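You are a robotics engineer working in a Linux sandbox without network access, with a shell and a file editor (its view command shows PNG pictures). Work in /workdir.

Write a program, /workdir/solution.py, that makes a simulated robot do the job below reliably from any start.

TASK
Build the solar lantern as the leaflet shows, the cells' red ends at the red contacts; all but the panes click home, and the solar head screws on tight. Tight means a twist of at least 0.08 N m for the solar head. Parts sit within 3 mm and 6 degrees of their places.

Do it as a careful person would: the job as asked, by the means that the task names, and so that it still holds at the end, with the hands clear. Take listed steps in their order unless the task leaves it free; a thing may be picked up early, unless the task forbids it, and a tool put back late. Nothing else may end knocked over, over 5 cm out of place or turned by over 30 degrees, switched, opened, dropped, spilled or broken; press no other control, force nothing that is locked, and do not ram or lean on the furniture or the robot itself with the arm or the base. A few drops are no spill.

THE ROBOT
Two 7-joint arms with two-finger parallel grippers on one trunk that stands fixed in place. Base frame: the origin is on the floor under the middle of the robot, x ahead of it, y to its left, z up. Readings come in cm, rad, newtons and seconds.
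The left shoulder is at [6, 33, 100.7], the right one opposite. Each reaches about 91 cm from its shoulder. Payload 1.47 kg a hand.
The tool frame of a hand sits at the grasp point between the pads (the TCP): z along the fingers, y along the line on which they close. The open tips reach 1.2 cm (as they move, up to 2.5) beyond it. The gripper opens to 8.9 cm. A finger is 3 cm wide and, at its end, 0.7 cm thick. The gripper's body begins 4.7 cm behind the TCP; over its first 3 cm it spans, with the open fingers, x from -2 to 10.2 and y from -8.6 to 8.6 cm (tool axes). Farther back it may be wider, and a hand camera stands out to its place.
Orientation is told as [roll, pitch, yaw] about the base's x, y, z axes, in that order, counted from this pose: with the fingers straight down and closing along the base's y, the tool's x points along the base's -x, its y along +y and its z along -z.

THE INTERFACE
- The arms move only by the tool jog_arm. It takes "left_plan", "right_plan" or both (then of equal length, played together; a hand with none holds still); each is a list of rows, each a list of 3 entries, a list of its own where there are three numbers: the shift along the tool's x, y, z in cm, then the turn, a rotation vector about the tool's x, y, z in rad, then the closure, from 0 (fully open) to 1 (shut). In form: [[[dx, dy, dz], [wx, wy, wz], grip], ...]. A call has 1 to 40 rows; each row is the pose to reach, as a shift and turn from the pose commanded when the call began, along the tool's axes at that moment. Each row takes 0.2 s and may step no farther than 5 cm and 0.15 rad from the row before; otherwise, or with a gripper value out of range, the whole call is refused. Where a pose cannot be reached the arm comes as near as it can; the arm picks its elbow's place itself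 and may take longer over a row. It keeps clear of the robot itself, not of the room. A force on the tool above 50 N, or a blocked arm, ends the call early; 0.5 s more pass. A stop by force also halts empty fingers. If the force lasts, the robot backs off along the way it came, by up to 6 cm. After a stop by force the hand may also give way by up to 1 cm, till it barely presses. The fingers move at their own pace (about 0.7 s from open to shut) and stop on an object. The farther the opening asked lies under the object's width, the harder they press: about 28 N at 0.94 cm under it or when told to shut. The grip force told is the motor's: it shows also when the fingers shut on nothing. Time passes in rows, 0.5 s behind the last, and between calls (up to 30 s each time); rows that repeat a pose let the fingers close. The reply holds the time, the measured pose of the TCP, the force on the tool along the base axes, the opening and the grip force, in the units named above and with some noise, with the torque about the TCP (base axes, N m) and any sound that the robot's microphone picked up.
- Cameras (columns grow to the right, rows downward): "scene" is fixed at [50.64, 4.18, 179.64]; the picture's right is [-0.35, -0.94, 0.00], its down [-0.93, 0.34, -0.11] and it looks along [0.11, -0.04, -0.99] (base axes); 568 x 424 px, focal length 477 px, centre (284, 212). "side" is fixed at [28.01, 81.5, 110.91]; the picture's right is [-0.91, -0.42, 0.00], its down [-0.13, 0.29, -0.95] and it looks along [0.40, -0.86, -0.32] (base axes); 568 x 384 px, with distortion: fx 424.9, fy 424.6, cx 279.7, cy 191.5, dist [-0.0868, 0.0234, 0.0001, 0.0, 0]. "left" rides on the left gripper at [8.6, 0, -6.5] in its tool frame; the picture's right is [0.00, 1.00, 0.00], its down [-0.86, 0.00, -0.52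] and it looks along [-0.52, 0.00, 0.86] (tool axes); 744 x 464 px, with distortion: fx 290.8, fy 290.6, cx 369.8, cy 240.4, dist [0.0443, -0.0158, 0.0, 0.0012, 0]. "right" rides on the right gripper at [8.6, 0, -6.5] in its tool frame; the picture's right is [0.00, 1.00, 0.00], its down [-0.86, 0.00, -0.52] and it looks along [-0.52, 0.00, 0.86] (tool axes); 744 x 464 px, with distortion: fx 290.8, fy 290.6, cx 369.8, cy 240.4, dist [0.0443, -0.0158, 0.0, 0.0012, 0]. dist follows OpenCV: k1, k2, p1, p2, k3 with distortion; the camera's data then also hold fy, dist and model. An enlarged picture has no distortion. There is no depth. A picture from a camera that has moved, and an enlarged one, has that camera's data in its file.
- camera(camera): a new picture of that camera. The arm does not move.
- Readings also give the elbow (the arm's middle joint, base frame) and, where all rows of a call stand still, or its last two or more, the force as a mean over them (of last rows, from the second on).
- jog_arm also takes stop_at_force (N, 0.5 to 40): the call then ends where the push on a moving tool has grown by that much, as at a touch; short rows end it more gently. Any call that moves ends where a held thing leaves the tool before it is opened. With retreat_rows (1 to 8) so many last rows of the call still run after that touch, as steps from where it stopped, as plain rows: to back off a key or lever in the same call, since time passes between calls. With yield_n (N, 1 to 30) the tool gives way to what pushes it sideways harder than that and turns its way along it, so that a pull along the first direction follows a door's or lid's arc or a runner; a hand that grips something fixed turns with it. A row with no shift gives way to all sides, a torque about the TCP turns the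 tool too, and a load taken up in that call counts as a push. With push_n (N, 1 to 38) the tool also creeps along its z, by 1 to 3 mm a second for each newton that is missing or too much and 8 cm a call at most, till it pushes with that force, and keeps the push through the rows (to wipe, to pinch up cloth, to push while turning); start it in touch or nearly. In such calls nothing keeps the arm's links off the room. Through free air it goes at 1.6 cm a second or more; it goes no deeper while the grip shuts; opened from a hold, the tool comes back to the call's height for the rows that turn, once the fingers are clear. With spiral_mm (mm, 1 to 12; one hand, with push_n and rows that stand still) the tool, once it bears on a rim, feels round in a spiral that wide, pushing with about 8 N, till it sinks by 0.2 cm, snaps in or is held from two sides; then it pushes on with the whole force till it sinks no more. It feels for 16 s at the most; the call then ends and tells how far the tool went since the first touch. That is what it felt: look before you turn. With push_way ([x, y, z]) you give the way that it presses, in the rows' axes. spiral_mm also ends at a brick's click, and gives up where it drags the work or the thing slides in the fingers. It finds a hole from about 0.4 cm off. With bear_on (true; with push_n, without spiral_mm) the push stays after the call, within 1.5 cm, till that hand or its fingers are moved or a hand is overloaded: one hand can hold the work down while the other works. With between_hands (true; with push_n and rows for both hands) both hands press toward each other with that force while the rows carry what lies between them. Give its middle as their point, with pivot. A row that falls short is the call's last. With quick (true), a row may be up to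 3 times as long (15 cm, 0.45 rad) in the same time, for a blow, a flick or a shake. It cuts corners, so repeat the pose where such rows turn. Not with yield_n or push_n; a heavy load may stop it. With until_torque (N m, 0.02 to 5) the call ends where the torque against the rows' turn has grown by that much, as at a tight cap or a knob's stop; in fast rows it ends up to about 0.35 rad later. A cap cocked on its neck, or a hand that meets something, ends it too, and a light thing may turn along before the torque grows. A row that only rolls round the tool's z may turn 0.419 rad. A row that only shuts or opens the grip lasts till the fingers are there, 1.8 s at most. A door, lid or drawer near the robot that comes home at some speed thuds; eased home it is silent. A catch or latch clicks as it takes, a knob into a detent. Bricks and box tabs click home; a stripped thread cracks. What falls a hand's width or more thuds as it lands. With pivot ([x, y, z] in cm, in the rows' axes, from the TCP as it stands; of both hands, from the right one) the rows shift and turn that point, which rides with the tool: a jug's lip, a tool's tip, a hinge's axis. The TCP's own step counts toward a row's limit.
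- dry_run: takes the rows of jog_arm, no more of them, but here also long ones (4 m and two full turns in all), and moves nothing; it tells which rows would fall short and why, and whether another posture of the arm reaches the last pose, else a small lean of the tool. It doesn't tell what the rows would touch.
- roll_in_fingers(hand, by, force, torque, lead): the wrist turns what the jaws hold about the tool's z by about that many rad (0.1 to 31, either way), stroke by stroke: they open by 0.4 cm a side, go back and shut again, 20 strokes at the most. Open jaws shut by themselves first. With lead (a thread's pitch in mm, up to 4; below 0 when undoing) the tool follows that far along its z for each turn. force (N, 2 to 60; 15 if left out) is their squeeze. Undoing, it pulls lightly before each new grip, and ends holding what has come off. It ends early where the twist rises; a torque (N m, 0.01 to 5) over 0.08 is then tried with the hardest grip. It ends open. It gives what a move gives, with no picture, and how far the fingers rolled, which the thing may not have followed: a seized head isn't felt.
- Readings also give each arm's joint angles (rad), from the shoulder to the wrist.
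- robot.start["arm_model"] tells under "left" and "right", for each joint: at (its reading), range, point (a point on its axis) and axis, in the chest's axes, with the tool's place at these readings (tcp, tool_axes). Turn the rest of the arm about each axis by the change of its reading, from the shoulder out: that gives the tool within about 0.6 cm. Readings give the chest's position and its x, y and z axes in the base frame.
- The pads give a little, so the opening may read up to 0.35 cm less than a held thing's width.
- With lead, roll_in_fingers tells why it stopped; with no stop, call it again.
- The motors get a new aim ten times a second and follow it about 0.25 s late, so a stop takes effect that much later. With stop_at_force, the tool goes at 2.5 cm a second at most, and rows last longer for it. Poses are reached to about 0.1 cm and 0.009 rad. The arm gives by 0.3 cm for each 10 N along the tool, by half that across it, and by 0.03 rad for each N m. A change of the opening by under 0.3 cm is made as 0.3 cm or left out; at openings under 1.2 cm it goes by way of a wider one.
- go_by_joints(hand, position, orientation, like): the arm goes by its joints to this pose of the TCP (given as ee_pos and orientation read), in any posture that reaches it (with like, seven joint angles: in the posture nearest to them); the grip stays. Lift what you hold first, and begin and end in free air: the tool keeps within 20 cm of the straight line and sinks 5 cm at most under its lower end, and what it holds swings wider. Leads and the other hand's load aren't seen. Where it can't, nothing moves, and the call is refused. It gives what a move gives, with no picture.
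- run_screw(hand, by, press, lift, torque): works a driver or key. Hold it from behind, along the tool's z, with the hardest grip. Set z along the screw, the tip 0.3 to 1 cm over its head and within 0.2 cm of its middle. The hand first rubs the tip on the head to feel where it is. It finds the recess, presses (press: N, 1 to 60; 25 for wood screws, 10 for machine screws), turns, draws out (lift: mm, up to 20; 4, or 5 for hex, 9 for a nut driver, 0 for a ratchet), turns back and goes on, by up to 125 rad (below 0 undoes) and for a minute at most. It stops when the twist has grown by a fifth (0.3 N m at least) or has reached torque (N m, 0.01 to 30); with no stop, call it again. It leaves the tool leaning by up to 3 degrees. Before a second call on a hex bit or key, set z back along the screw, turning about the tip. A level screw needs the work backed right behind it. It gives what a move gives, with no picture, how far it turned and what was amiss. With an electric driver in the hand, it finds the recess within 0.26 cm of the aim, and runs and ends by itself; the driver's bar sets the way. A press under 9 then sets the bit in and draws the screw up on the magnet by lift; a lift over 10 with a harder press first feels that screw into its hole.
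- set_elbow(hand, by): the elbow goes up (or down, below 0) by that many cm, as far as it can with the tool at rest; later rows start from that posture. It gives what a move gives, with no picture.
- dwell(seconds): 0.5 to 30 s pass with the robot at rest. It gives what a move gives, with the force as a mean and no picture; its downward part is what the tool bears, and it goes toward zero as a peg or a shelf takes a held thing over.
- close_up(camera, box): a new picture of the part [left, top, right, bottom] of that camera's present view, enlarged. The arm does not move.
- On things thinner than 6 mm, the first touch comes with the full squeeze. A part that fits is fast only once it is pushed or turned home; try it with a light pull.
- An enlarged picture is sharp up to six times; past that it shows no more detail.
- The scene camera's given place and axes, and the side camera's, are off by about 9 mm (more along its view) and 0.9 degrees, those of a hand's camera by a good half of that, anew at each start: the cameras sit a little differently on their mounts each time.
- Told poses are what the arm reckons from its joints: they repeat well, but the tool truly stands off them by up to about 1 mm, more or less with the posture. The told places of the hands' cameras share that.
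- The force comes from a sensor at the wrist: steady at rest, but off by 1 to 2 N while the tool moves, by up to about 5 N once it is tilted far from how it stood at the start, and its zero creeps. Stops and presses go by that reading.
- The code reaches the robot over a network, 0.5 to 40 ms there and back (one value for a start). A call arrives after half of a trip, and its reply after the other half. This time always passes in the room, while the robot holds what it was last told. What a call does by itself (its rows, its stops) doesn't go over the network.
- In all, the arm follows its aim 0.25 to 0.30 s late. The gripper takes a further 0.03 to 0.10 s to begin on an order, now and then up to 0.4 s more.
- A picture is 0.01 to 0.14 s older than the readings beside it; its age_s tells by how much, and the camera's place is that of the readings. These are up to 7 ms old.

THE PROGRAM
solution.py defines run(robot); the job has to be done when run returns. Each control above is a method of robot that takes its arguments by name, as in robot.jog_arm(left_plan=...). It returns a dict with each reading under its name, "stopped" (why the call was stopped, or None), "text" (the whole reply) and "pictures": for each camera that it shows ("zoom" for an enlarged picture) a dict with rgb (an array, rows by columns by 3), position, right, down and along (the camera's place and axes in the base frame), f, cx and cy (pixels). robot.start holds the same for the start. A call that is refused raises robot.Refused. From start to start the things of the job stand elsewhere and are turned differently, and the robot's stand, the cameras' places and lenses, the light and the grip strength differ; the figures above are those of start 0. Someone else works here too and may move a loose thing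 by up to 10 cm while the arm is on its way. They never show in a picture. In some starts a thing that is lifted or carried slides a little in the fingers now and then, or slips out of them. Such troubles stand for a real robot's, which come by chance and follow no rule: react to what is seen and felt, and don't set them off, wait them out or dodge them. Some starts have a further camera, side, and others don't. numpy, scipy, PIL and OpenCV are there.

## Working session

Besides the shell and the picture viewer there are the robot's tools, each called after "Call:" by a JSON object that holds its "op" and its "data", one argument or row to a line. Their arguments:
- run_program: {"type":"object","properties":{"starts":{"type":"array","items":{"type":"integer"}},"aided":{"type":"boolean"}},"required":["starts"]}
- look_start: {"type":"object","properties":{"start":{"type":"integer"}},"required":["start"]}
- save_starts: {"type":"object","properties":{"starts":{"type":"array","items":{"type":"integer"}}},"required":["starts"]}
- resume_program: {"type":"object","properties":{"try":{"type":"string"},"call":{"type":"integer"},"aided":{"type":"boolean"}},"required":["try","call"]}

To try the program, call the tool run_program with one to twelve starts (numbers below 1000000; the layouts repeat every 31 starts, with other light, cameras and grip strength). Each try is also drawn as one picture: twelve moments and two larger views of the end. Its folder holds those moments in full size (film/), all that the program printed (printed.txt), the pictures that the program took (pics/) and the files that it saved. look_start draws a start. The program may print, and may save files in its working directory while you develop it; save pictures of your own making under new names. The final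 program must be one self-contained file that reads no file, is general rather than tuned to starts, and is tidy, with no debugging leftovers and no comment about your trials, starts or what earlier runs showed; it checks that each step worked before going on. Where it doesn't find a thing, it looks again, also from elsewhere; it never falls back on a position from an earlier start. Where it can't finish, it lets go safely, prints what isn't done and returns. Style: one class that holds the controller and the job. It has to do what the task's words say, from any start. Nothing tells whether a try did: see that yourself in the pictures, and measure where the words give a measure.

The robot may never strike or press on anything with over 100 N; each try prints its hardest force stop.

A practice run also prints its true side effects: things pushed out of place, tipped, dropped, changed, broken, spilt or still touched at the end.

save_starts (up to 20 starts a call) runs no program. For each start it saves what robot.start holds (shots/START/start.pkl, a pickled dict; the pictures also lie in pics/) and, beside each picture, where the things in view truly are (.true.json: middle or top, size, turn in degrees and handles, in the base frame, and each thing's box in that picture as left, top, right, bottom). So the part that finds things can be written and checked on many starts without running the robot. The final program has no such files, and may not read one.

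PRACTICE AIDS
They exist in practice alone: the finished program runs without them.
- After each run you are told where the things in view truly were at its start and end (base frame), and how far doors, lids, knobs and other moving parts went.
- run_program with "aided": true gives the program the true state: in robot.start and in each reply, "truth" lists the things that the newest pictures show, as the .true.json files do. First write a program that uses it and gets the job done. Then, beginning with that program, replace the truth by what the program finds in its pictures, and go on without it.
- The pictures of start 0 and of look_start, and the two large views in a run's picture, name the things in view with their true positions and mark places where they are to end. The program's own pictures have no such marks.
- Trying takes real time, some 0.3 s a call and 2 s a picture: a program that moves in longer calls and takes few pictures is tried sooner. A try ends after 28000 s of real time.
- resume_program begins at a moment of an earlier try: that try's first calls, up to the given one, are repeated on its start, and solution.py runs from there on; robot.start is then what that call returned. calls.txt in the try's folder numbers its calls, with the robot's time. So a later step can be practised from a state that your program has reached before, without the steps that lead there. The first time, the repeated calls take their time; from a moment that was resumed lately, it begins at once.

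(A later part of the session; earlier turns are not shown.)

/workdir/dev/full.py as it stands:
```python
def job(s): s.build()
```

```bash
cd /workdir && wc -l src/*.py dev/xlib.py dev/full.py && cat src/a_geom.py
```

```text
  299 src/a_geom.py
   86 src/b_models.py
   69 src/b_robot.py
  168 src/b_search.py
  283 src/c_control.py
  247 src/d_see.py
  106 src/e_plan.py
  240 src/f_job.py
   63 dev/xlib.py
    1 dev/full.py
 1562 total
"""Builds the solar lantern: cells, cover, candle, posts, panes, roof, solar head.

Lengths are in cm and angles in rad; a pose is a 4 x 4 matrix. Each part has a wire model that is
fitted to the edges in the hand cameras' pictures: before it is taken, while it is held and once it is in place.
"""
import contextlib
import dataclasses
import functools
import itertools
import math
from types import SimpleNamespace

import cv2
import numpy as np
from scipy import ndimage, optimize, spatial
from scipy.spatial.transform import Rotation

PI = math.pi
CUBE = np.array(list(itertools.product((-1, 1), repeat=3)))


# ------------------------------------------------------------------ poses

def shift(x=0.0, y=0.0, z=0.0):
    pose = np.eye(4)
    pose[:3, 3] = x, y, z
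    return pose


def turn(x=0.0, y=0.0, z=0.0):
    pose = np.eye(4)
    pose[:3, :3] = cv2.Rodrigues(np.array([x, y, z], float))[0]
    return pose


def step(six):
    """The pose of a shift and a rotation vector."""
    return shift(*six[:3]) @ turn(*six[3:])


def six_of(pose):
    return np.r_[pose[:3, 3], Rotation.from_matrix(pose[:3, :3]).as_rotvec()]


def inverse(pose):
    return np.linalg.inv(pose)


def carry(pose, points):
    return np.asarray(points, float) @ pose[:3, :3].T + pose[:3, 3]


def heading(pose, axis=0):
    return math.atan2(pose[1, axis], pose[0, axis])


def wrap(angle, period=2 * PI):
    return (angle + period / 2) % period - period / 2


def unit(vectors):
    return vectors / np.maximum(np.linalg.norm(vectors, axis=-1, keepdims=True), 1e-9)


# ------------------------------------------------------------------ wire models

def block(rings, x=0.0, y=0.0):
    """Corners of a convex solid with rectangular rings (half x, half y, z) round (x, y)."""
    return np.array([(x + i * a, y + j * b, z) for a, b, z in rings for i, j in ((1, 1), (-1, 1), (-1, -1), (1, -1))])


def box(half_x, half_y, bottom, top, x=0.0, y=0.0):
    return block([(half_x, half_y, bottom), (half_x, half_y, top)], x, y)


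def lathe(rings, sides=40):
    """Corners of a convex solid with round rings (radius, z)."""
    angles = np.arange(sides) * 2 * PI / sides
    return np.array([(r * math.cos(a), r * math.sin(a), z) for r, z in rings for a in angles])


def planes_of(corners):
    planes = spatial.ConvexHull(corners).equations
    return planes[np.unique(planes.round(4) + 0.0, axis=0, return_index=True)[1]]


def inside(solids, points, margin=0.0):
    hit = np.zeros(len(points), bool)
    for planes in solids:
        hit |= (points @ planes[:, :3].T + planes[:, 3]).max(1) < margin
    return hit


def wire_model(solids, lines=(), clear=(), spacing=0.2):
    """Points along the edges of a union of convex solids, along lines drawn on it and round its clear solids.

    Each edge point is a row: place, direction, and the normals of the two faces that meet there.
    """
    hulls = [planes_of(corners) for corners in solids]

    def along(start, end, first, second):
        count = max(1, round(np.linalg.norm(end - start) / spacing))
        return [np.r_[start + (end - start) * (k + 0.5) / count, unit(end - start), first, second] for k in range(count)]

    rows = []
    for corners in [*solids, *clear]:
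        planes = planes_of(corners)
        touching = np.abs(corners @ planes[:, :3].T + planes[:, 3]) < 1e-4
        for i, j in np.argwhere(np.triu(touching.T.astype(int) @ touching, 1) >= 2):
            ends = corners[touching[:, i] & touching[:, j]]
            rows += along(ends[0], ends[-1], planes[i, :3], planes[j, :3])
    rows = np.array(rows)
    across = np.cross(rows[:, 3:6], rows[:, 6:9])
    filled = sum(inside(hulls, rows[:, :3] + 0.02 * (math.cos(a) * rows[:, 6:9] + math.sin(a) * across), 1e-5).astype(int)
                 for a in (np.arange(16) + 0.5) * PI / 8)
    rounded = (rows[:, 6:9] * rows[:, 9:12]).sum(1) > 0.985
    keep = (filled < 16) & ((filled != 8) | rounded)
    drawn = [row for loop in lines for a, b in zip(loop[:-1], loop[1:]) for row in along(a, b, np.zeros(3), np.zeros(3))]
    return SimpleNamespace(edges=np.vstack([rows[keep]] + drawn), rounded=np.r_[rounded[keep], np.zeros(len(drawn), bool)],
                           solids=hulls, corners=np.vstack([*solids, *clear]))


def assembled(members):
    """One wire model of several, each with its pose."""
    edges = [np.hstack([carry(pose, model.edges[:, :3])] + [model.edges[:, k:k + 3] @ pose[:3, :3].T for k in (3, 6, 9)])
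             for model, pose in members]
    return SimpleNamespace(edges=np.vstack(edges), rounded=np.concatenate([model.rounded for model, _ in members]),
                           solids=[planes @ inverse(pose) for model, pose in members for planes in model.solids],
                           corners=np.vstack([carry(pose, model.corners) for model, pose in members]))


def closed(points):
    return np.vstack([points, points[:1]])


def hidden(solids, points, eye):
    """Which points lie behind the solids, seen from the eye."""
    covered = np.zeros(len(points), bool)
    start = points + 0.04 * unit(eye - points)
    for planes in solids:
        near = start @ planes[:, :3].T + planes[:, 3] + 0.004
        far = planes[:, :3] @ eye + planes[:, 3] + 0.004
        with np.errstate(divide='ignore', invalid='ignore'):
            crossing = near / (near - far)
        enters = np.where(near > 0, np.where(far > 0, 2.0, crossing), 0.0).max(1)
        leaves = np.where((near <= 0) & (far > 0), crossing, 1.0).min(1)
        covered |= enters < leaves
    return covered


# ------------------------------------------------------------------ fitting a model to a picture

def project(view, points):
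    """Pixels and depths of points in the base frame."""
    local = carry(inverse(view.pose), points)
    depth = np.maximum(local[..., 2], 0.5)
    return view.centre + view.focal * local[..., :2] / depth[..., None], depth


def on_level(view, pixels, z):
    """Where the rays through the pixels meet a level plane."""
    slopes = (np.asarray(pixels, float) - view.centre) / view.focal
    rays = np.concatenate([slopes, np.ones_like(slopes[..., :1])], -1) @ view.pose[:3, :3].T
    return view.pose[:3, 3] + rays * (z - view.pose[2, 3]) / np.minimum(rays[..., 2:], -1e-3)


def seen_edges(view, model, pose, blockers=()):
    """The edge points of the model that the picture shows; blockers are pairs of solids and their pose."""
    eye = carry(inverse(pose), view.pose[:3, 3])
    edges = model.edges
    first, second = (((eye - edges[:, :3]) * edges[:, k:k + 3]).sum(1) >= 0 for k in (6, 9))
    edges = edges[np.where(model.rounded, first != second, first | second)]
    pixels, depth = project(view, carry(pose, edges[:, :3]))
    edges = edges[(pixels > 3).all(1) & (pixels < np.array(view.image.shape[1::-1]) - 4).all(1) & (depth > 1)]
    for solids, place in [(model.solids, pose), *blockers]:
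        back = inverse(place)
        edges = edges[~hidden(solids, carry(back @ pose, edges[:, :3]), carry(back, view.pose[:3, 3]))]
    return edges


def edge_profiles(view, edges, pose, reach):
    """For each edge point: the contrast across the edge, within reach pixels of it, how far a small step of the
    model moves the edge there, and the pixels to a cm."""
    pixels, depth = project(view, carry(pose, edges[:, :3]))
    tangent = unit(project(view, carry(pose, edges[:, :3] + 0.01 * edges[:, 3:6]))[0] - pixels)
    normal = tangent[:, ::-1] * (1, -1)
    slopes = np.stack([((project(view, carry(pose @ step(e * 1e-4), edges[:, :3]))[0] - pixels) * normal).sum(1) / 1e-4
                       for e in np.eye(6)], 1)
    grid = (pixels[:, None] + np.arange(-reach - 1, reach + 2)[:, None] * normal[:, None]).astype(np.float32)
    colours = sum(cv2.remap(view.image, grid + (k * tangent[:, None]).astype(np.float32), None, cv2.INTER_LINEAR,
                            borderMode=cv2.BORDER_REPLICATE) for k in (-3, -1.5, 0, 1.5, 3)) / 5
    change = np.sqrt(((colours[:, 2:] - colours[:, :-2]) ** 2).mean(2))
    level = colours[:, 1:-1].mean(2)
    return change, 1.5 + 0.035 * level, slopes, view.focal / depth


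def rough_fit(view, model, pose, spread, blockers=()):
    """The pose within the spread (a step in the model's axes) under whose edges the picture has most contrast."""
    spread = np.asarray(spread, float)
    trials = np.random.default_rng(0).uniform(-1, 1, (2500, 6))
    trials[0] = 0
    for share in (1.0, 0.4, 0.16):
        edges = seen_edges(view, model, pose, blockers)
        if len(edges) < 12:
            break
        edges = edges[::1 + len(edges) // 500]
        slopes = edge_profiles(view, edges, pose, 1)[2]
        span = np.abs(slopes) @ spread * share
        reach = int(min(np.percentile(span, 90), 150)) + 3
        change, faint, slopes, _ = edge_profiles(view, edges, pose, reach)
        strength = change ** 2 / (change ** 2 + (1.5 * faint) ** 2)
        blur = max(1.0, np.median(span) / 14)
        strength = ndimage.gaussian_filter1d(ndimage.maximum_filter1d(strength, 2 * int(blur) - 1, axis=1), blur, axis=1)
        offsets = np.clip(np.rint(trials * spread * share @ slopes.T).astype(int) + reach, 0, 2 * reach)
        scores = strength[np.arange(len(edges)), offsets].mean(1)
        pose = pose @ step(trials[scores.argmax()] * spread * share)
    return pose


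def edge_errors(view, edges, pose, tolerance):
    """How far (pixels) the picture's edge lies from each edge point, with weights, slopes and pixels to a cm."""
    scale = view.focal / project(view, carry(pose, edges[:, :3]))[1]
    width = np.maximum(tolerance * scale, 0.9)
    reach = int(2.5 * width.max()) + 2
    change, faint, slopes, scale = edge_profiles(view, edges, pose, reach)
    left, middle, right = change[:, :-2], change[:, 1:-1], change[:, 2:]
    clear = middle ** 2 / (middle ** 2 + faint[:, 1:-1] ** 2)
    place = np.arange(1 - reach, reach) + 0.5 * (right - left) / np.maximum(2 * middle - left - right, 1e-3)
    merit = np.where((middle > left) & (middle >= right), clear ** 2 * np.exp(-0.5 * (place / width[:, None]) ** 2), 0)
    rows, best = np.arange(len(edges)), merit.argmax(1)
    return np.where(merit[rows, best] > 0, place[rows, best], 0), merit[rows, best], slopes, scale


def fine_fit(views, model, pose, prior, sigma, blockers=()):
    """Least squares on the edges in some pictures, with a prior pose and its sigmas in the model's axes.

    Gives the pose and the share of the model's visible edges that the pictures bear out.
    """
    stiffness = 1 / np.asarray(sigma, float) ** 2
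    support = 0.0
    for k, tolerance in enumerate((0.1, 0.07, 0.05, 0.035, 0.025, 0.02, 0.02, 0.02)):
        if k % 3 == 0:
            shown = [seen_edges(view, model, pose, [*blockers, *view.blockers]) for view in views]
        parts = [edge_errors(view, edges, pose, tolerance) for view, edges in zip(views, shown) if len(edges)]
        if sum(len(part[0]) for part in parts) < 12:
            return pose, 0.0
        errors, merit, slopes, scale = (np.concatenate(column) for column in zip(*parts))
        weights = merit / (1.5 ** 2 + (0.04 * scale) ** 2)
        normal = (slopes.T * weights) @ slopes + np.diag(stiffness)
        pose = pose @ step(np.linalg.solve(normal, (slopes.T * weights) @ errors + stiffness * six_of(inverse(pose) @ prior)))
        support = float((merit > 0.3).mean())
    return pose, support


def refit(views, model, pose, frame, spread, blockers=()):
    """The pose of a model that may have moved by the spread (a step in the frame's axes), and its support."""
    local = inverse(frame) @ pose
    model = assembled([(model, local)])
    best = max(views, key=lambda view: len(seen_edges(view, model, frame, view.blockers))) if len(views) > 1 else views[0]
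    near, near_support = fine_fit(views, model, frame, frame, spread, blockers)
    far, far_support = fine_fit(views, model, rough_fit(best, model, frame, spread, [*blockers, *best.blockers]), frame, spread, blockers)
    return (far @ local, far_support) if far_support > near_support + 0.02 else (near @ local, near_support)


# ------------------------------------------------------------------ clearance

def cuboid(x, y, z):
    """A box between the given limits, as the matrix that maps the cube from -1 to 1 onto it."""
    limits = np.array([x, y, z], float)
    return shift(*limits.mean(1)) @ np.diag([*np.ptp(limits, axis=1) / 2, 1])


def bounds(boxes):
    half = np.abs(boxes[..., :3, :3]).sum(-1)
    return boxes[..., :3, 3] - half, boxes[..., :3, 3] + half


def clearance(first, second, most=3.0):
    """The narrowest gap between two sets of boxes; below 0 where they overlap."""
    (low, high), (other_low, other_high) = bounds(first), bounds(second)
    i, j = np.nonzero((np.maximum(low[:, None] - other_high, other_low - high[:, None]) < most).all(2))
    if not len(i):
        return most
    sides = np.concatenate([first[i, :3, :3], second[j, :3, :3]], 2).transpose(0, 2, 1)
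    ways = unit(np.concatenate([sides, np.cross(sides[:, :3, None], sides[:, None, 3:]).reshape(-1, 9, 3) + 1e-6], 1))
    apart = np.abs(ways @ (first[i, :3, 3:] - second[j, :3, 3:]))[..., 0] - np.abs(ways @ sides.transpose(0, 2, 1)).sum(2)
    return min(float(apart.max(1).min()), most)


def distance_from(boxes, spots):
    """How far each spot (x, y) is from the nearest of the boxes, seen from above."""
    nearest = np.full(len(spots), np.inf)
    for each in boxes:
        sides = each[:2, :3]
        first = unit(sides[:, np.linalg.norm(sides, axis=0).argmax()])
        ways = np.array([first, first[::-1] * (1, -1)])
        beyond = np.abs((spots - each[:2, 3]) @ ways.T) - np.abs(ways @ sides).sum(1)
        nearest = np.minimum(nearest, np.linalg.norm(np.maximum(beyond, 0), axis=1))
    return nearest
```

```bash
cd /workdir && cat src/b_models.py src/b_robot.py src/b_search.py
```

```text
# ------------------------------------------------------------------ the parts

DECK = 3.6
UPRIGHT = np.eye(4)
LYING = turn(y=PI / 2)


def base_model():
    """The base: its foot on z = 0, the red contacts on +x."""
    solids = [block([(6.4, 6.4, 0), (6.4, 6.4, 0.78), (5.68, 5.68, 1.24)]), box(3.83, 3.83, 0, 1.6)]
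    for k in range(4):
        solids += [carry(turn(z=k * PI / 2), wall) for wall in (box(0.885, 4.05, 0, DECK, 4.715), box(0.225, 5.6, 0, DECK, 5.375))]
    for side in (1, -1):
        solids.append(box(0.205, 3.83, 1.6, 3.27, side * 3.625))
        for bay in (1.6, -1.6):
            solids.append(box(0.36, 0.66, 1.6, 2.8, side * 2.98, bay))
            solids += [box(0.19, 0.15, 1.6, 2.32, side * 2.1, bay + y) for y in (0.9, -0.9)]
    return wire_model(solids)


def post_model():
    """A tenon, and on it a core with four ribs that leave grooves for the panes."""
    solids = [block([(0.36, 0.36, 0), (0.5, 0.5, 0.25), (0.5, 0.5, 1.6)]),
              block([(0.4, 0.4, 1.6), (0.4, 0.4, 11.78), (0.28, 0.28, 12.1)])]
    solids += [block([(0.295, 0.295, 1.6), (0.295, 0.295, 11.77), (0.16, 0.16, 12.09)], x, y)
               for x in (0.505, -0.505) for y in (0.505, -0.505)]
    return wire_model(solids)


def pane_model():
    """Dark bars in a clear sheet."""
    bars = [box(3.68, 0.17, low, high) for low, high in ((0.3, 0.8), (4.95, 5.25), (9.4, 9.9))] + [box(0.15, 0.17, 0.8, 9.4)]
    return wire_model(bars, clear=[block([(3.84, 0.15, 0), (4.1, 0.15, 0.26), (4.1, 0.15, 9.94), (3.84, 0.15, 10.2)])])


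def fixture_model(half_x, half_y, height, slots, slot_size):
    """A wooden block with slots in its top."""
    return wire_model([box(half_x, half_y, 0, height)], [closed(block([(*slot_size, height + 0.002)], *slot[:2, 3])) for slot in slots])


def describe(name, model, colour, turns, marks=(), rests=(UPRIGHT,), slots=(), **handling):
    """A kind of thing.

    It looks the same after so many turns about its z (0: it is round). marks are a colour and the solid that has it;
    rests are the ways that it lies on a table, the usual one first. A fixture holds parts in its slots. A part has
    pinches: the point between the pads, its width there and in how many directions round its z it can be taken. The
    tips go deep past that point and may lean by tilt. The part waits lead over its seat, and bears snap over it
    before it clicks home.
    """
    return SimpleNamespace(name=name, model=model, colour=colour, turns=turns, rests=rests, slots=slots,
                           box=cuboid(*np.c_[model.corners.min(0), model.corners.max(0)]),
                           marks=[(mark, planes_of(solid)) for mark, solid in marks], **handling)


BASE = describe('base', base_model(), 'dark', 4, [('other', box(3.8, 3.8, 0, 4))],
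                pinches=[((0, side * 4.715, 2.9), 1.77, 2) for side in (1, -1)], deep=1.0, tilt=0.8)
CELL = describe('cell', wire_model([lathe([(0.65, -2.5), (0.7, -2.45), (0.7, 2.35), (0.65, 2.4)])], lines=[closed(lathe([(0.702, 1.2)]))]),
                'green', 0, [('red', box(1, 1, 1.2, 3))], [LYING], pinches=[((0, 0, 0), 1.4, 2)], deep=0.42, tilt=0.1, lead=2.8, snap=0.5)
COVER = describe('battery cover', wire_model([block([(3.65, 3.65, 0), (3.75, 3.75, 0.1), (3.75, 3.75, 0.3)]),
                                              lathe([(1.1, 0.3), (1.1, 1.75), (0.95, 1.9)])]), 'white', 4,
                 pinches=[((0, 0, 1.2), 2.2, 16)], deep=0.65, tilt=0.3, lead=1.4, snap=0.25)
CANDLE = describe('candle', wire_model([lathe([(1.7, 0), (1.7, 4.8), (1.5, 5.0)]), lathe([(0.19, 5.0), (0.55, 5.7), (0.1, 7.1)])]),
                  'white', 0, [('warm', box(1, 1, 5.05, 8))], [LYING, UPRIGHT],
                  pinches=[((0, 0, 3.0), 3.4, 32)], deep=1.4, tilt=0.85, lead=2.5, snap=1.0)
POST = describe('post', post_model(), 'dark', 4, rests=[LYING], pinches=[((0, 0, 10.6), 1.6, 4)], deep=1.2, tilt=0.85, lead=2.3, snap=0.7)
PANE = describe('pane', pane_model(), 'dark', 2, rests=[turn(x=PI / 2)], pinches=[((0, 0, 8.7), 0.34, 2)], deep=1.4, tilt=0.45, lead=11.3, snap=0)
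ROOF = describe('roof', wire_model([block([(6, 6, 0), (6, 6, 1.25), (2.3, 2.3, 3.8)]), lathe([(2, 3.8), (2, 5.83), (1.85, 6)])]),
                'dark', 4, pinches=[((0, 0, 5.0), 4.0, 12)], deep=0.9, tilt=0.45, lead=1.9, snap=0.6)
HEAD = describe('solar head', wire_model([lathe([(2.7, 0), (2.7, 2), (2.5, 2.2)])]), 'warm', 0, [('blue', lathe([(1.9, 1.5), (1.9, 3)]))],
                pinches=[((0, 0, 1.2), 5.4, 16)], deep=0.85, tilt=0.0, lead=2.7, snap=0.9)
REST = describe('cell rest', wire_model([box(3.6, 4.2, 0, 0.8)]), 'warm', 2, [('any', box(2.8, 3.1, 0, 1))])
POST_SLOTS = [shift(x, 0, 0.6) for x in (-7.2, -2.4, 2.4, 7.2)]
PANE_SLOTS = [shift(0, y, 0.5) for y in (-6.6, -2.2, 2.2, 6.6)]
HOLDER = describe('post holder', fixture_model(10, 2.8, 2.2, POST_SLOTS, (0.57, 0.57)), 'warm', 2, slots=POST_SLOTS, holds=POST)
RACK = describe('pane rack', fixture_model(5.45, 8.91, 2.57, PANE_SLOTS, (4.24, 0.22)), 'warm', 2, slots=PANE_SLOTS, holds=PANE)

PASSED = {'cell': ('base', 'cell'), 'candle': ('battery cover',), 'solar head': ('roof',)}
STEPS = [(CELL, [shift(0, y, 2.3) @ LYING for y in (1.6, -1.6)]),
         (COVER, [shift(z=3.28)]),
         (CANDLE, [shift(z=3.58)]),
         (POST, [turn(z=k * PI / 2) @ shift(4.6, 4.6, 2.0) for k in range(4)]),
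         (PANE, [turn(z=k * PI / 2) @ shift(0, 4.6, DECK) for k in range(4)]),
         (ROOF, [shift(z=13.1)]),
         (HEAD, [shift(z=17.9)])]


# ------------------------------------------------------------------ the hand

HANDS = ('left', 'right')
OTHER = {'left': 'right', 'right': 'left'}
DOWN = np.diag([-1.0, 1.0, -1.0, 1.0])
MOUNT = shift(8.64, 0, -6.5) @ turn(y=-0.5434) @ turn(z=PI / 2)
PARK = {hand: shift(42, y, 105) @ turn(z=PI) @ DOWN for hand, y in zip(HANDS, (36, -32))}
WORKSPACE = ((28, -55), (98, 52))
TILTS = (0, 0.1, -0.1, 0.2, -0.2, 0.3, -0.3, 0.45, -0.45, 0.6, -0.6, 0.785, -0.785)
WIDEST = 8.88
HOVER = 4.0
RELEASE = 0.6
ATTEMPTS = 6
NUDGED = (0.6, 0.6, 0.08, 0.003, 0.003, 0.06)


def tip_depth(opening):
    """How far the finger tips reach beyond the TCP."""
    return math.sqrt(5.5 ** 2 - (opening / 2 - 0.9) ** 2) - 2.955


def finger_solids(opening, margin):
    """The fingers as the hand's camera sees them."""
    tip, inner = tip_depth(opening), opening / 2
    solids = []
    for side in (1, -1):
        solids += [box(1.6 + margin, 0.36 + margin / 2, tip - 4.0, tip + margin, 0, side * (inner + 0.36 + margin / 2)),
                   box(0.8 + margin, 0.35 + margin, tip - 4.0, tip - 0.8 + margin, 0, side * (inner + 1.05)),
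                   box(1.5 + margin, 1.5 + margin, tip - 8.0, tip - 3.9 + margin, 0, side * (inner + 1.5))]
    return solids


@functools.lru_cache(64)
def hand_boxes(opening):
    """Boxes round the fingers, their links, the gripper's body, its camera and the last joint."""
    tip, inner = tip_depth(opening), opening / 2
    fingers = [cuboid((-half, half), (side * inner, side * (inner + thick)), (tip - far, tip - near)) for side in (1, -1)
               for half, thick, near, far in ((1.6, 0.72, 0, 4), (0.8, 1.4, 0.8, 4), (1.5, 2.4, 3.7, 5.2), (1.5, 3.5, 5.2, 6.4),
                                              (1.5, 4.4, 6.4, 10))]
    return np.array(fingers + [cuboid((-2.4, 2.9), (-5, 5), (-12, -4.6)), cuboid((-5.5, 0), (-3.5, 3.5), (-12, -8.2)),
                               cuboid((7, 10.8), (-1.5, 1.5), (-10, -6.2)), cuboid((2.9, 8), (-1, 1), (-14, -8.5)),
                               cuboid((-4.7, 4.7), (-4.7, 6.2), (-30, -12))])


def limb(start, end, axis, sideways):
    """A box round a link of the arm, which reaches sideways along its joint's axis."""
    along = unit(end - start - axis * (axis @ (end - start)))
    frame = shift(*start)
    frame[:3, :3] = np.c_[along, axis, np.cross(along, axis)]
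    return frame @ cuboid((-4.5, np.linalg.norm(end - start) + 4.5), (-sideways, 5), (-4.5, 4.5))


def grips(kind, pose, table):
    """The tool's poses, in the part's frame, that hold a part which lies so; with the part's width there."""
    down = -pose[2, :3]
    for point, width, ways in kind.pinches:
        for angle, tilt in itertools.product(np.arange(ways) * 2 * PI / ways, TILTS):
            closing = turn(z=angle)[:3, 1]
            slope = abs(closing @ down)
            room = carry(pose, point)[2] - table - 0.25 - slope * (width / 2 + 1.1)
            room = room if kind in (POST, PANE, CANDLE) else min(room, kind.deep)
            if slope < 0.4 and room > 0.2:
                along, deep = unit(down - closing * (closing @ down)), min(kind.deep, room)
                frame = shift(*point)
                frame[:3, :3] = np.c_[np.cross(closing, along), closing, along]
                share = min(1.0, room / (deep * math.cos(tilt) + 1.6 * abs(math.sin(tilt))))
                yield frame @ turn(y=tilt) @ shift(1.6 * (1 - share) * np.sign(tilt), 0, share * deep - tip_depth(width)), width


# ------------------------------------------------------------------ finding things by their colours

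COLOURS = ('dark', 'white', 'warm', 'red', 'green', 'blue')


def ramp(values, low, high):
    return np.clip((values - low) / (high - low), 0, 1)


def sample(view, layers, points):
    """The layers' values at points in the base frame, and whether the picture shows these points."""
    columns, rows = np.moveaxis(np.rint(project(view, points)[0]).astype(int), -1, 0)
    height, width = view.open.shape
    shown = (columns >= 0) & (columns < width) & (rows >= 0) & (rows < height)
    columns, rows = columns * shown, rows * shown
    return layers[rows, columns], shown & view.open[rows, columns]


def colour_layers(view, table):
    """How much each pixel has of each of the COLOURS, measured against the grey of the table round it."""
    red, green, blue = np.moveaxis(np.log(view.image + 4), 2, 0)
    tints = np.dstack([(red + green + blue) / 3, red - blue, green - (red + blue) / 2])
    values, shown = sample(view, tints, np.mgrid[45:75, -45:50, 0:1].reshape(3, -1).T + (0, 0, table))
    level, warm, green = np.moveaxis(tints - np.median(values[shown] if shown.sum() > 100 else tints.reshape(-1, 3), axis=0), 2, 0)
    grey = 1 - ramp(np.abs(warm) + np.abs(green), 0.2, 0.4)
    plain = np.where((np.abs(level) < 0.35) & (grey > 0.9), level, 0)[::8, ::8]
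    level = level - cv2.resize(ndimage.median_filter(plain, 21), level.shape[::-1])
    return np.dstack([ramp(-level, 0.2, 0.55) * grey, ramp(level, -0.05, 0.35) * grey, ramp(warm, 0.2, 0.5), ramp(warm / 2 - green, 0.25, 0.6),
                      ramp(green - np.abs(warm) / 2, 0.1, 0.4), ramp(-warm, 0.08, 0.28)]).astype(np.float32)


def masked(view, things, margin):
    """The view without what lies within margin pixels of the things: pairs of a convex solid's corners and its pose."""
    mask = np.ones(view.image.shape[:2], np.uint8)
    for corners, pose in things:
        pixels, depth = project(view, carry(pose, corners))
        if depth.min() > 0.5 or margin:
            cv2.fillConvexPoly(mask, cv2.convexHull(pixels.round().astype(np.int32)), 0)
    return SimpleNamespace(**{**vars(view), 'open': view.open & (ndimage.minimum_filter(mask, 2 * margin + 1) > 0)})


def make_view(picture, hand, told, mount_error, opening, table):
    """A picture with its camera's pose, its colours, and what the fingers hide of it."""
    tool, fingers = told @ inverse(MOUNT), finger_solids(opening, 0.08)
    image = cv2.GaussianBlur(picture['rgb'].astype(np.float32), (0, 0), 0.7)
    view = SimpleNamespace(hand=hand, told=told, pose=told @ mount_error, focal=picture['f'], centre=np.array([picture['cx'], picture['cy']]),
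                           image=image, open=np.ones(image.shape[:2], bool), blockers=[([planes_of(solid) for solid in fingers], tool)])
    view = masked(view, [(solid, tool) for solid in fingers], 4)
    view.colours = colour_layers(view, table)
    return view


def resting(kind, rest):
    """The pose of a thing that lies so on z = 0, its middle over the origin."""
    corners = carry(rest, kind.model.corners)
    low, high = corners.min(0), corners.max(0)
    return shift(*-(low + high)[:2] / 2, -low[2]) @ rest


def probes(kind, lie):
    """Points on a thing that lies so, with the weights of the colours expected there.

    They come in fours: one for each of its two colours, and two beside it, where its main colour should have ended.
    """
    corners = carry(lie, kind.model.corners)
    pitch, floor = max(np.ptp(corners, axis=0).max() / 45, 0.15), corners[:, 2].min()
    low, high = corners.min(0) - (3, 3, 0), corners.max(0) + (3, 3, 0)
    grid = np.stack(np.meshgrid(*(np.arange(a + pitch / 2, b, pitch) for a, b in zip(low, high)), indexing='ij'), -1)
    full = inside(kind.model.solids, carry(inverse(lie), grid.reshape(-1, 3)), pitch / 4).reshape(grid.shape[:3])
    covered = full.any(2)
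    distance, nearest = ndimage.distance_transform_edt(~covered, return_indices=True)
    height = np.where(full, grid[..., 2] - floor, 0).max(2)[tuple(nearest)]
    top = np.dstack([grid[:, :, 0, :2], floor + np.where(covered, height, height / 2)])
    beyond = distance - np.clip(0.4 * height / pitch, 2.5, 1.6 / pitch + 1)
    names = np.where(covered, kind.colour, np.where((beyond > 0) & (beyond < 2), 'other', 'any')).astype(object)
    for colour, planes in kind.marks:
        names[covered & inside([planes], carry(inverse(lie), top.reshape(-1, 3))).reshape(covered.shape)] = colour
    colours = sorted(set(names.ravel()) - {'any', 'other'})
    four = colours + [kind.colour] * (2 - len(colours)) + ['other'] * 2
    random = np.random.default_rng(0)
    points = np.stack([random.choice(top[names == name], 24) for name in four], 1).reshape(-1, 3)
    weights = [np.equal(COLOURS, kind.colour if name == 'other' else name) for name in four]
    return points, np.tile(weights, (24, 1)).astype(np.float32)


def likeness(views, points, weights):
    """For each point: how much it has of the colours, weighted, as a mean over the pictures that show it."""
    total, count = 0.0, 0
    for view in views:
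        values, shown = sample(view, view.colours, points)
        total, count = total + (values * weights).sum(-1) * shown, count + shown
    return total / np.maximum(count, 1)


def resemblance(views, trials, points, weights):
    """How like a thing the pictures are at each trial (x, y, yaw) of its probes: 1 at best."""
    scores = []
    for batch in np.array_split(trials, 1 + len(trials) * len(points) // 50000):
        flat = (batch[:, :1] + 1j * batch[:, 1:2]) + np.exp(1j * batch[:, 2:]) * (points[:, 0] + 1j * points[:, 1])
        values = likeness(views, np.dstack([flat.real, flat.imag, np.broadcast_to(points[:, 2], flat.shape)]), weights)
        fours = values.reshape(len(batch), len(points) // 4, 4).mean(1)
        scores.append(np.sort(fours[:, :2]) @ (0.7, 0.3) - fours[:, 2:].mean(1))
    return np.concatenate(scores)


def likely_poses(views, kind, lie, region, taken, count=4):
    """The poses in a region (two corners), outside the boxes taken, at which the colours are most like the thing's; with their scores."""
    points, weights = probes(kind, lie)
    width, length = np.sort(np.ptp(carry(lie, kind.model.corners), axis=0)[:2])
    pitch = float(np.clip(width / 7, 0.5, 1.0))
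    period = 2 * PI / (kind.turns or 12) if abs(lie[2, 2]) > 0.9 else 2 * PI
    spots = np.mgrid[region[0][0]:region[1][0]:pitch, region[0][1]:region[1][1]:pitch].reshape(2, -1).T
    spots = spots[distance_from(taken, spots) > 0]
    yaws = np.arange(0, period, min(2 * pitch / length, 0.3))
    trials = np.c_[np.repeat(spots, len(yaws), axis=0), np.tile(yaws, len(spots))]
    for many in (4, 12, 32, 96):
        scores = resemblance(views, trials, points[:many], weights[:many])
        best = np.argsort(-scores)[:max(len(trials) // 6, 2000)]
        trials, scores = trials[best], scores[best]
    found = []
    while len(trials) and len(found) < count and scores[0] > max(0.15, found[0][0] / 2 if found else 0):
        found.append((float(scores[0]), shift(*trials[0, :2]) @ turn(z=trials[0, 2]) @ lie))
        apart = np.linalg.norm(trials[:, :2] - trials[0, :2], axis=1) > max(width / 2, 2.0)
        trials, scores = trials[apart], scores[apart]
    return found


def straight_edge(views, frame, reach, length):
    """The frame moved along its x, by reach at most, and turned a little, onto an edge that is darker on its -x side."""
    offsets, slopes, along = np.meshgrid(np.arange(0, reach, 0.3), np.linspace(-0.1, 0.1, 11), np.linspace(-length, length, 30) / 2,
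                                         indexing='ij')
    total, count = 0.0, 0
    for view in views:
        logs = np.log(view.image.mean(2) + 4)
        (outer, first), (inner, second) = (
            sample(view, logs, carry(frame, np.stack([offsets + slopes * along + side, along, 0 * along], -1))) for side in (-0.5, 0.5))
        total, count = total + (inner - outer) * (first & second), count + (first & second)
    contrast = np.clip(total / np.maximum(count, 1), -0.1, 0.3).mean(2)
    best = np.unravel_index(ndimage.gaussian_filter(contrast, 1).argmax(), contrast.shape)
    return frame @ shift(offsets[best][0]) @ turn(z=-slopes[best][0])


def leaflet_foot(views, table):
    """The middle of the leaflet's lower edge, x pointing away from the robot: blank paper with two dark pictures rises behind it."""
    blank = np.array([-19.5, -17.5, -15.5, -5, -3, 3, 4.5, 16, 18, 19.5])
    marks = ([(1.2, y, 2.1, 'white', 1) for y in blank] + [(2.5, y, 4.3, 'white', 1) for y in blank] +
             [(x, y, 0, 'white', -1) for x in (-1, -2.5) for y in blank] +
             [(x, side * y, x * 1.73, 'dark', 1) for x in (1.4, 2.6) for y in (8.8, 11.8) for side in (1, -1)])
    poses = [shift(x, y, table) @ turn(z=yaw) for x in np.arange(60, 106) for y in range(-26, 27, 2) for yaw in np.arange(-0.4, 0.41, 0.05)]
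    points = np.array([(*mark[:3], 1) for mark in marks]) @ np.array(poses).transpose(0, 2, 1)
    weights = np.array([np.equal(COLOURS, colour) * sign for *_, colour, sign in marks])
    return poses[likeness(views, points[..., :3], weights).sum(1).argmax()]


def room_boxes(views, table):
    """Boxes round the wall that runs along the table's right edge and round the leaflet, which leans back."""
    edge = straight_edge([view for view in views if view.hand == 'right'], shift(65, -68, table) @ turn(z=PI / 2), 28, 35)
    return [edge @ cuboid((-20, -0.3), (-80, 80), (-70, 90)),
            leaflet_foot(views, table) @ shift(-1.5) @ turn(y=PI / 6) @ cuboid((0, 6), (-22.5, 22.5), (0, 32))]


def toward_contacts(view, pose):
    """The base's pose, turned by quarters till its x points to the red contacts."""
    contacts = [(x, side * y, 2.8) for x in (2.7, 3.0, 3.3) for y in (1.1, 1.4, 1.8, 2.1) for side in (1, -1)]
    weights = np.tile(np.equal(COLOURS, 'red'), (len(contacts), 1))
    return max((pose @ turn(z=k * PI / 2) for k in range(4)), key=lambda turned: likeness([view], carry(turned, contacts), weights).sum())
```

```bash
cd /workdir && cat src/c_control.py
```

```text
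class Mishap(Exception):
    """A step did not go as planned."""


@dataclasses.dataclass(eq=False)
class Thing:
    """Something on the table or in a hand."""
    kind: SimpleNamespace
    pose: np.ndarray
    home: 'Thing' = None  # the fixture that it came in
    stowed: bool = False  # whether it is in that fixture
    seat: np.ndarray = None  # its pose in the base, once it is built in
    grip: np.ndarray = None  # its pose in the tool, while it is held
    aim: np.ndarray = None  # the seat that it was last taken to
    width: float = None  # its width between the pads


class LanternBuilder:
    """The controller of the two arms, and the job."""

    def __init__(self, robot):
        self.robot = robot
        self.reply = robot.start
        self.closure = dict.fromkeys(HANDS, 0.0)
        self.mount_error = dict.fromkeys(HANDS, np.eye(4))
        self.reading_error = dict.fromkeys(HANDS, np.zeros(6))
        self.pad_offsets = {hand: [0.0] for hand in HANDS}
        self.heard = ''
        self.table = 74.0
        self.front = None
        self.room = []
        self.unknown = [cuboid((25, 110), (-70, 70), (0, self.table + 15))]
        self.things = []
        self.base = None
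        self.load = None
        self.lost = None
        self.active = None

    # -------------------------------------------------------------- readings

    def call(self, control, **arguments):
        try:
            self.reply = {**self.reply, **getattr(self.robot, control)(**arguments)}
        except self.robot.Refused as refusal:
            raise Mishap(str(refusal)) from refusal
        self.heard += ''.join(line for line in self.reply['text'].splitlines() if line.startswith('heard'))
        return self.reply

    def reading(self, hand, name):
        return np.array(self.reply[f'{hand}_{name}'], float)

    def told_tool(self, hand):
        pose = shift(*self.reading(hand, 'ee_pos'))
        pose[:3, :3] = Rotation.from_euler('xyz', self.reading(hand, 'orientation')).as_matrix()
        return pose @ DOWN

    def tool(self, hand):
        """The tool's pose, in agreement with where its camera was told to be in the last picture."""
        told, error = self.told_tool(hand), self.reading_error[hand]
        pose = turn(*error[3:]) @ told
        pose[:3, 3] = told[:3, 3] + error[:3]
        return pose

    def opening(self, hand):
        return round(float(self.reading(hand, 'grip_width')), 2)

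    def holds(self, hand):
        return self.load is not None and hand == self.active

    # -------------------------------------------------------------- kinematics

    def shoulder(self, hand):
        return np.add(self.robot.start['chest position'], self.robot.start['arm_model'][hand]['point'][0])

    def arm(self, hand, angles):
        """The tool's pose and the joints' points and axes at these joint angles."""
        model = self.robot.start['arm_model'][hand]
        rotation, origin = np.eye(3), np.array(self.robot.start['chest position'], float)
        points, axes = np.array(model['point']), unit(np.array(model['axis']))
        for k, change in enumerate(angles - np.array(model['at'])):
            joint = cv2.Rodrigues(axes[k] * change)[0]
            moved = rotation @ (points[k] - joint @ points[k])
            points[k], axes[k] = rotation @ points[k] + origin, rotation @ axes[k]
            rotation, origin = rotation @ joint, origin + moved
        pose = shift(*(rotation @ model['tcp'] + origin))
        pose[:3, :3] = rotation @ np.array(model['tool_axes']).T
        return pose, points, axes

    def posture(self, hand, pose):
        """Joint angles for the pose with the elbow straight up, or None where the arm would be near a limit."""
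        wrist = carry(pose, [0, 0, -24.7]) - self.shoulder(hand)
        if np.linalg.norm(wrist) > 73:
            return None
        angles = np.array([math.atan2(wrist[1], wrist[0]) * self.robot.start['arm_model'][hand]['axis'][0][2], 0.3, 0, 1.7, 0, 1.0, 0])
        at, _, axes = self.arm(hand, angles)
        angles[6] = heading(inverse(at) @ pose) * (axes[6] @ at[:3, 2])
        free = [0, 1, 3, 4, 5, 6]
        for _ in range(20):
            at, points, axes = self.arm(hand, angles)
            error = np.r_[(pose[:3, 3] - at[:3, 3]) / 30, cv2.Rodrigues(pose[:3, :3] @ at[:3, :3].T)[0].ravel()]
            if np.abs(error).max() < 5e-4:
                angles[6] = wrap(angles[6])
                roomy = 0.62 < angles[3] < 2.9 and 0.2 < angles[5] < 2.7 and abs(angles[4]) < 2.0 and abs(angles[6]) < 2.9
                return angles if roomy else None
            jacobian = np.vstack([np.cross(axes, at[:3, 3] - points).T / 30, axes.T])[:, free]
            change = jacobian.T @ np.linalg.solve(jacobian @ jacobian.T + 1e-3 * np.eye(6), error)
            angles[free] += change * min(1.0, 0.5 / np.abs(change).max())
        return None

    def body(self, hand, angles, opening):
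        """The tool's pose, and boxes round the hand, the forearm and the elbow."""
        pose, points, axes = self.arm(hand, angles)
        forearm, elbow = limb(points[5], points[3], axes[5], 11), limb(points[3], points[2], axes[3], 12.5)
        return pose, np.concatenate([pose @ hand_boxes(opening), [forearm, elbow]])

    def obstacles(self, hand, without=(), parked=True):
        """Boxes round the room, the things on the table and the other arm, be it parked or where it is."""
        other = OTHER[hand]
        angles = self.posture(other, PARK[other]) if parked else self.reading(other, 'joint angles')
        return np.array([*self.room, *self.unknown, *self.body(other, angles, WIDEST)[1], *self.boxes(without)])

    def boxes(self, without=()):
        return [thing.pose @ thing.kind.box for thing in self.others(without)]

    # -------------------------------------------------------------- motion

    def jog(self, hand, steps, **options):
        """Plays steps (shift and rotation vector in the tool's axes) as rows; gives the reason of a stop, if any."""
        rows = [[list(map(float, six[:3])), list(map(float, six[3:])), self.closure[hand]] for six in steps]
        return self.call('jog_arm', **{f'{hand}_plan': rows}, **options)['stopped']

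    def glide(self, hand, goal, pace=3.0, **options):
        """Goes straight to the goal, by pace cm a row at most; gives the reason of a stop, if any."""
        change = six_of(inverse(self.tool(hand)) @ goal)
        count = min(math.ceil(max(np.linalg.norm(change[:3]) / pace, np.linalg.norm(change[3:]) / 0.1, 1e-6)), 39)
        return self.jog(hand, [change * share / count for share in np.r_[np.arange(count) + 0.5, count]], **options)

    def move(self, hand, goal, pace=3.0, **options):
        stopped = self.glide(hand, goal, pace, **options)
        if stopped:
            raise Mishap(stopped)

    def rise(self, hand, height):
        self.move(hand, shift(z=height) @ self.tool(hand), 1.5)

    def swing(self, hand, pose, angles, splits=2):
        """Goes to the pose by the joints, in two halves if it is refused in one go."""
        try:
            stopped = self.call('go_by_joints', hand=hand, position=pose[:3, 3].tolist(), like=angles.tolist(),
                                orientation=Rotation.from_matrix((pose @ DOWN)[:3, :3]).as_euler('xyz').tolist())['stopped']
        except Mishap:
            if not splits:
                raise
            self.note('split swing', self.reading(hand, 'joint angles'), angles)
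            halfway = (self.reading(hand, 'joint angles') + angles) / 2
            self.swing(hand, self.arm(hand, halfway)[0], halfway, splits - 1)
            return self.swing(hand, pose, angles, splits - 1)
        if stopped:
            raise Mishap(stopped)

    def fingers(self, hand, opening):
        self.closure[hand] = float(np.clip(1 - opening / WIDEST, 0, 1))
        self.jog(hand, [np.zeros(6)] * 2)

    def route(self, hand, goal):
        """The lowest clear way to the goal: the poses and postures after rising and before sinking."""
        start, opening = self.tool(hand), self.opening(hand)
        load = self.load if self.holds(hand) else None
        carried = np.array([load.grip @ load.kind.box] if load else np.zeros((0, 4, 4)))
        obstacles = self.obstacles(hand, [load], parked=False)

        def lifted(pose, height, pull):
            lift = max(0.0, self.table + height - bounds(pose @ np.concatenate([hand_boxes(opening), carried]))[0][:, 2].min())
            return shift(*unit((self.shoulder(hand) - pose[:3, 3])[:2]) * pull * lift, lift) @ pose

        def gap(angles):
            pose, boxes = self.body(hand, angles, opening)
            return clearance(np.concatenate([boxes, pose @ carried]), obstacles)

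        def clear(first, last, margin):
            count = math.ceil(np.abs(last - first) @ (35, 35, 20, 20, 10, 12, 5) + 1e-6)
            ends = gap(first) - 0.25, gap(last) - 0.25
            return all(gap(first + (last - first) * k / count) > min(margin, ends[0] + 0.2 * k, ends[1] + 0.2 * (count - k))
                       for k in range(1, count))

        now, last = self.reading(hand, 'joint angles'), self.posture(hand, goal)
        for margin, height, pull in itertools.product((1.5, 0.5), np.arange(7.5, 48, 2.5), (0, 0.4, 0.8)) if last is not None else ():
            poses = [lifted(start, height, pull), lifted(goal, height, pull)]
            up, over = now if np.allclose(poses[0], start) else self.posture(hand, poses[0]), self.posture(hand, poses[1])
            if (up is not None and over is not None and gap(over) > margin / 3 and gap(up) > min(margin / 3, gap(now) - 0.01 + (gap(now) < 0))
                    and clear(up, over, margin) and clear(now, up, 0) and clear(over, last, 0)):
                return poses, over
        raise Mishap('there is no clear way for the arm')

    def convey(self, hand, goal):
        """Takes the hand to the goal over whatever is in the way."""
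        (up, over), angles = self.route(hand, goal)
        if np.linalg.norm((up - self.tool(hand))[:3, 3]) > 0.1:
            self.move(hand, up)
        self.swing(hand, over, angles)
        if np.linalg.norm((over - goal)[:3, 3]) > 0.1:
            self.move(hand, goal, stop_at_force=8)

    def park(self, hand):
        if np.abs(self.tool(hand) - PARK[hand]).max() > 0.5:
            self.convey(hand, PARK[hand])

    def travel(self, hand, goal):
        """Parks the other hand, then takes this one to the goal."""
        self.park(OTHER[hand])
        if self.load is None:
            self.active = hand
        self.convey(hand, goal)

    # -------------------------------------------------------------- pictures

    def look(self, hand, points=None, margin=1.0):
        """A picture of the hand's camera, enlarged to the points with a margin in cm."""
        lens = self.robot.start['pictures'][hand]
        size = np.array(lens['rgb'].shape[1::-1], float)
        low, high = np.zeros(2), size
        if points is not None:
            local = carry(inverse(self.tool(hand) @ MOUNT @ self.mount_error[hand]), points)
            depth = np.maximum(local[:, 2:], 2.0)
            slopes = np.clip(np.vstack([(local[:, :2] - margin) / depth, (local[:, :2] + margin) / depth]), -1.3, 1.3)
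            square = (slopes ** 2).sum(1, keepdims=True)
            pixels = slopes * (1 + lens['dist'][0] * square + lens['dist'][1] * square ** 2) * lens['f'] + (lens['cx'], lens['cy'])
            low, high = np.clip(pixels.min(0), 0, size), np.clip(pixels.max(0), 0, size)
            span = size * np.clip(((high - low) / size).max(), 1 / 6, 1)
            low = np.clip((low + high - span) / 2, 0, size - span)
            high = low + span
        picture = self.call('close_up', camera=hand, box=[round(v) for v in (*low, *high)])['pictures']['zoom']
        told = shift(*picture['position'])
        told[:3, :3] = Rotation.from_matrix(np.c_[picture['right'], picture['down'], picture['along']]).as_matrix()
        tool, read = told @ inverse(MOUNT), self.told_tool(hand)
        self.reading_error[hand] = np.r_[tool[:3, 3] - read[:3, 3], six_of(tool @ inverse(read))[3:]]
        opening = self.load.width + 0.2 if self.holds(hand) else self.opening(hand)
        return make_view(picture, hand, told, self.mount_error[hand], opening, self.table)

    def viewpoint(self, hand, point, distance, ways, parked=True):
        """A pose from which the hand's camera points at the point from that far: the first of the ways (bearing,
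        outward tilt and yaw of the tool) that is within reach and clear, or None."""
        obstacles = self.obstacles(hand, [self.load] if parked else [], parked)
        for bearing, tilt, yaw in ways:
            pose = turn(z=bearing) @ turn(y=-tilt) @ turn(z=yaw) @ DOWN
            pose[:3, 3] = point - carry(pose @ MOUNT, unit(np.array([0, -0.15, 1])) * distance)
            angles = self.posture(hand, pose)
            if angles is not None and clearance(self.body(hand, angles, WIDEST)[1], obstacles) > (1.5 if parked else 2.9):
                return pose
        return None

    def bearing(self, hand, point):
        return math.atan2(*(point - self.shoulder(hand))[1::-1])

    def gaze(self, hand, point, distance, yaws):
        """Points the hand's camera at the point, with the tool as upright as the arm allows; tells whether it could."""
        pose = self.viewpoint(hand, point, distance, itertools.product([self.bearing(hand, point)], np.arange(0, 1.0, 0.15), yaws))
        if pose is not None:
            self.travel(hand, pose)
        return pose is not None

    def side_views(self, pane):
        """The picture, if it can be had, that the free hand takes of the lantern and of the face of a pane in or over it.

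        The camera's pose is corrected so that the picture agrees with where the lantern is known to be.
        """
        hand, point = OTHER[self.active], pane.pose[:3, 3]
        bearings = [self.bearing(hand, point) + swing for swing in (0, 0.3, -0.3, 0.6, -0.6, 0.9, -0.9)]
        ways = [(bearing, tilt, 0) for bearing in bearings for tilt in (0.6, 0.45, 0.75) if abs(math.sin(bearing - heading(pane.pose))) > 0.55]
        if np.abs(self.tool(hand) - PARK[hand]).max() < 0.5:
            pose = self.viewpoint(hand, point, 36, ways, parked=False)
            if pose is None:
                return []
            self.convey(hand, pose)
        view = self.look(hand, self.outline(pane, self.base), 1.5)
        view.blockers.append(([planes_of(solid) for solid in finger_solids(self.opening(self.active), 0.15)], self.tool(self.active)))
        seen = self.fit(view, self.base, [0.4, 0.4, 0.4, 0.004, 0.004, 0.004])
        if seen is None:
            return []
        view.pose = self.base.pose @ inverse(seen) @ view.pose
        return [view]
```

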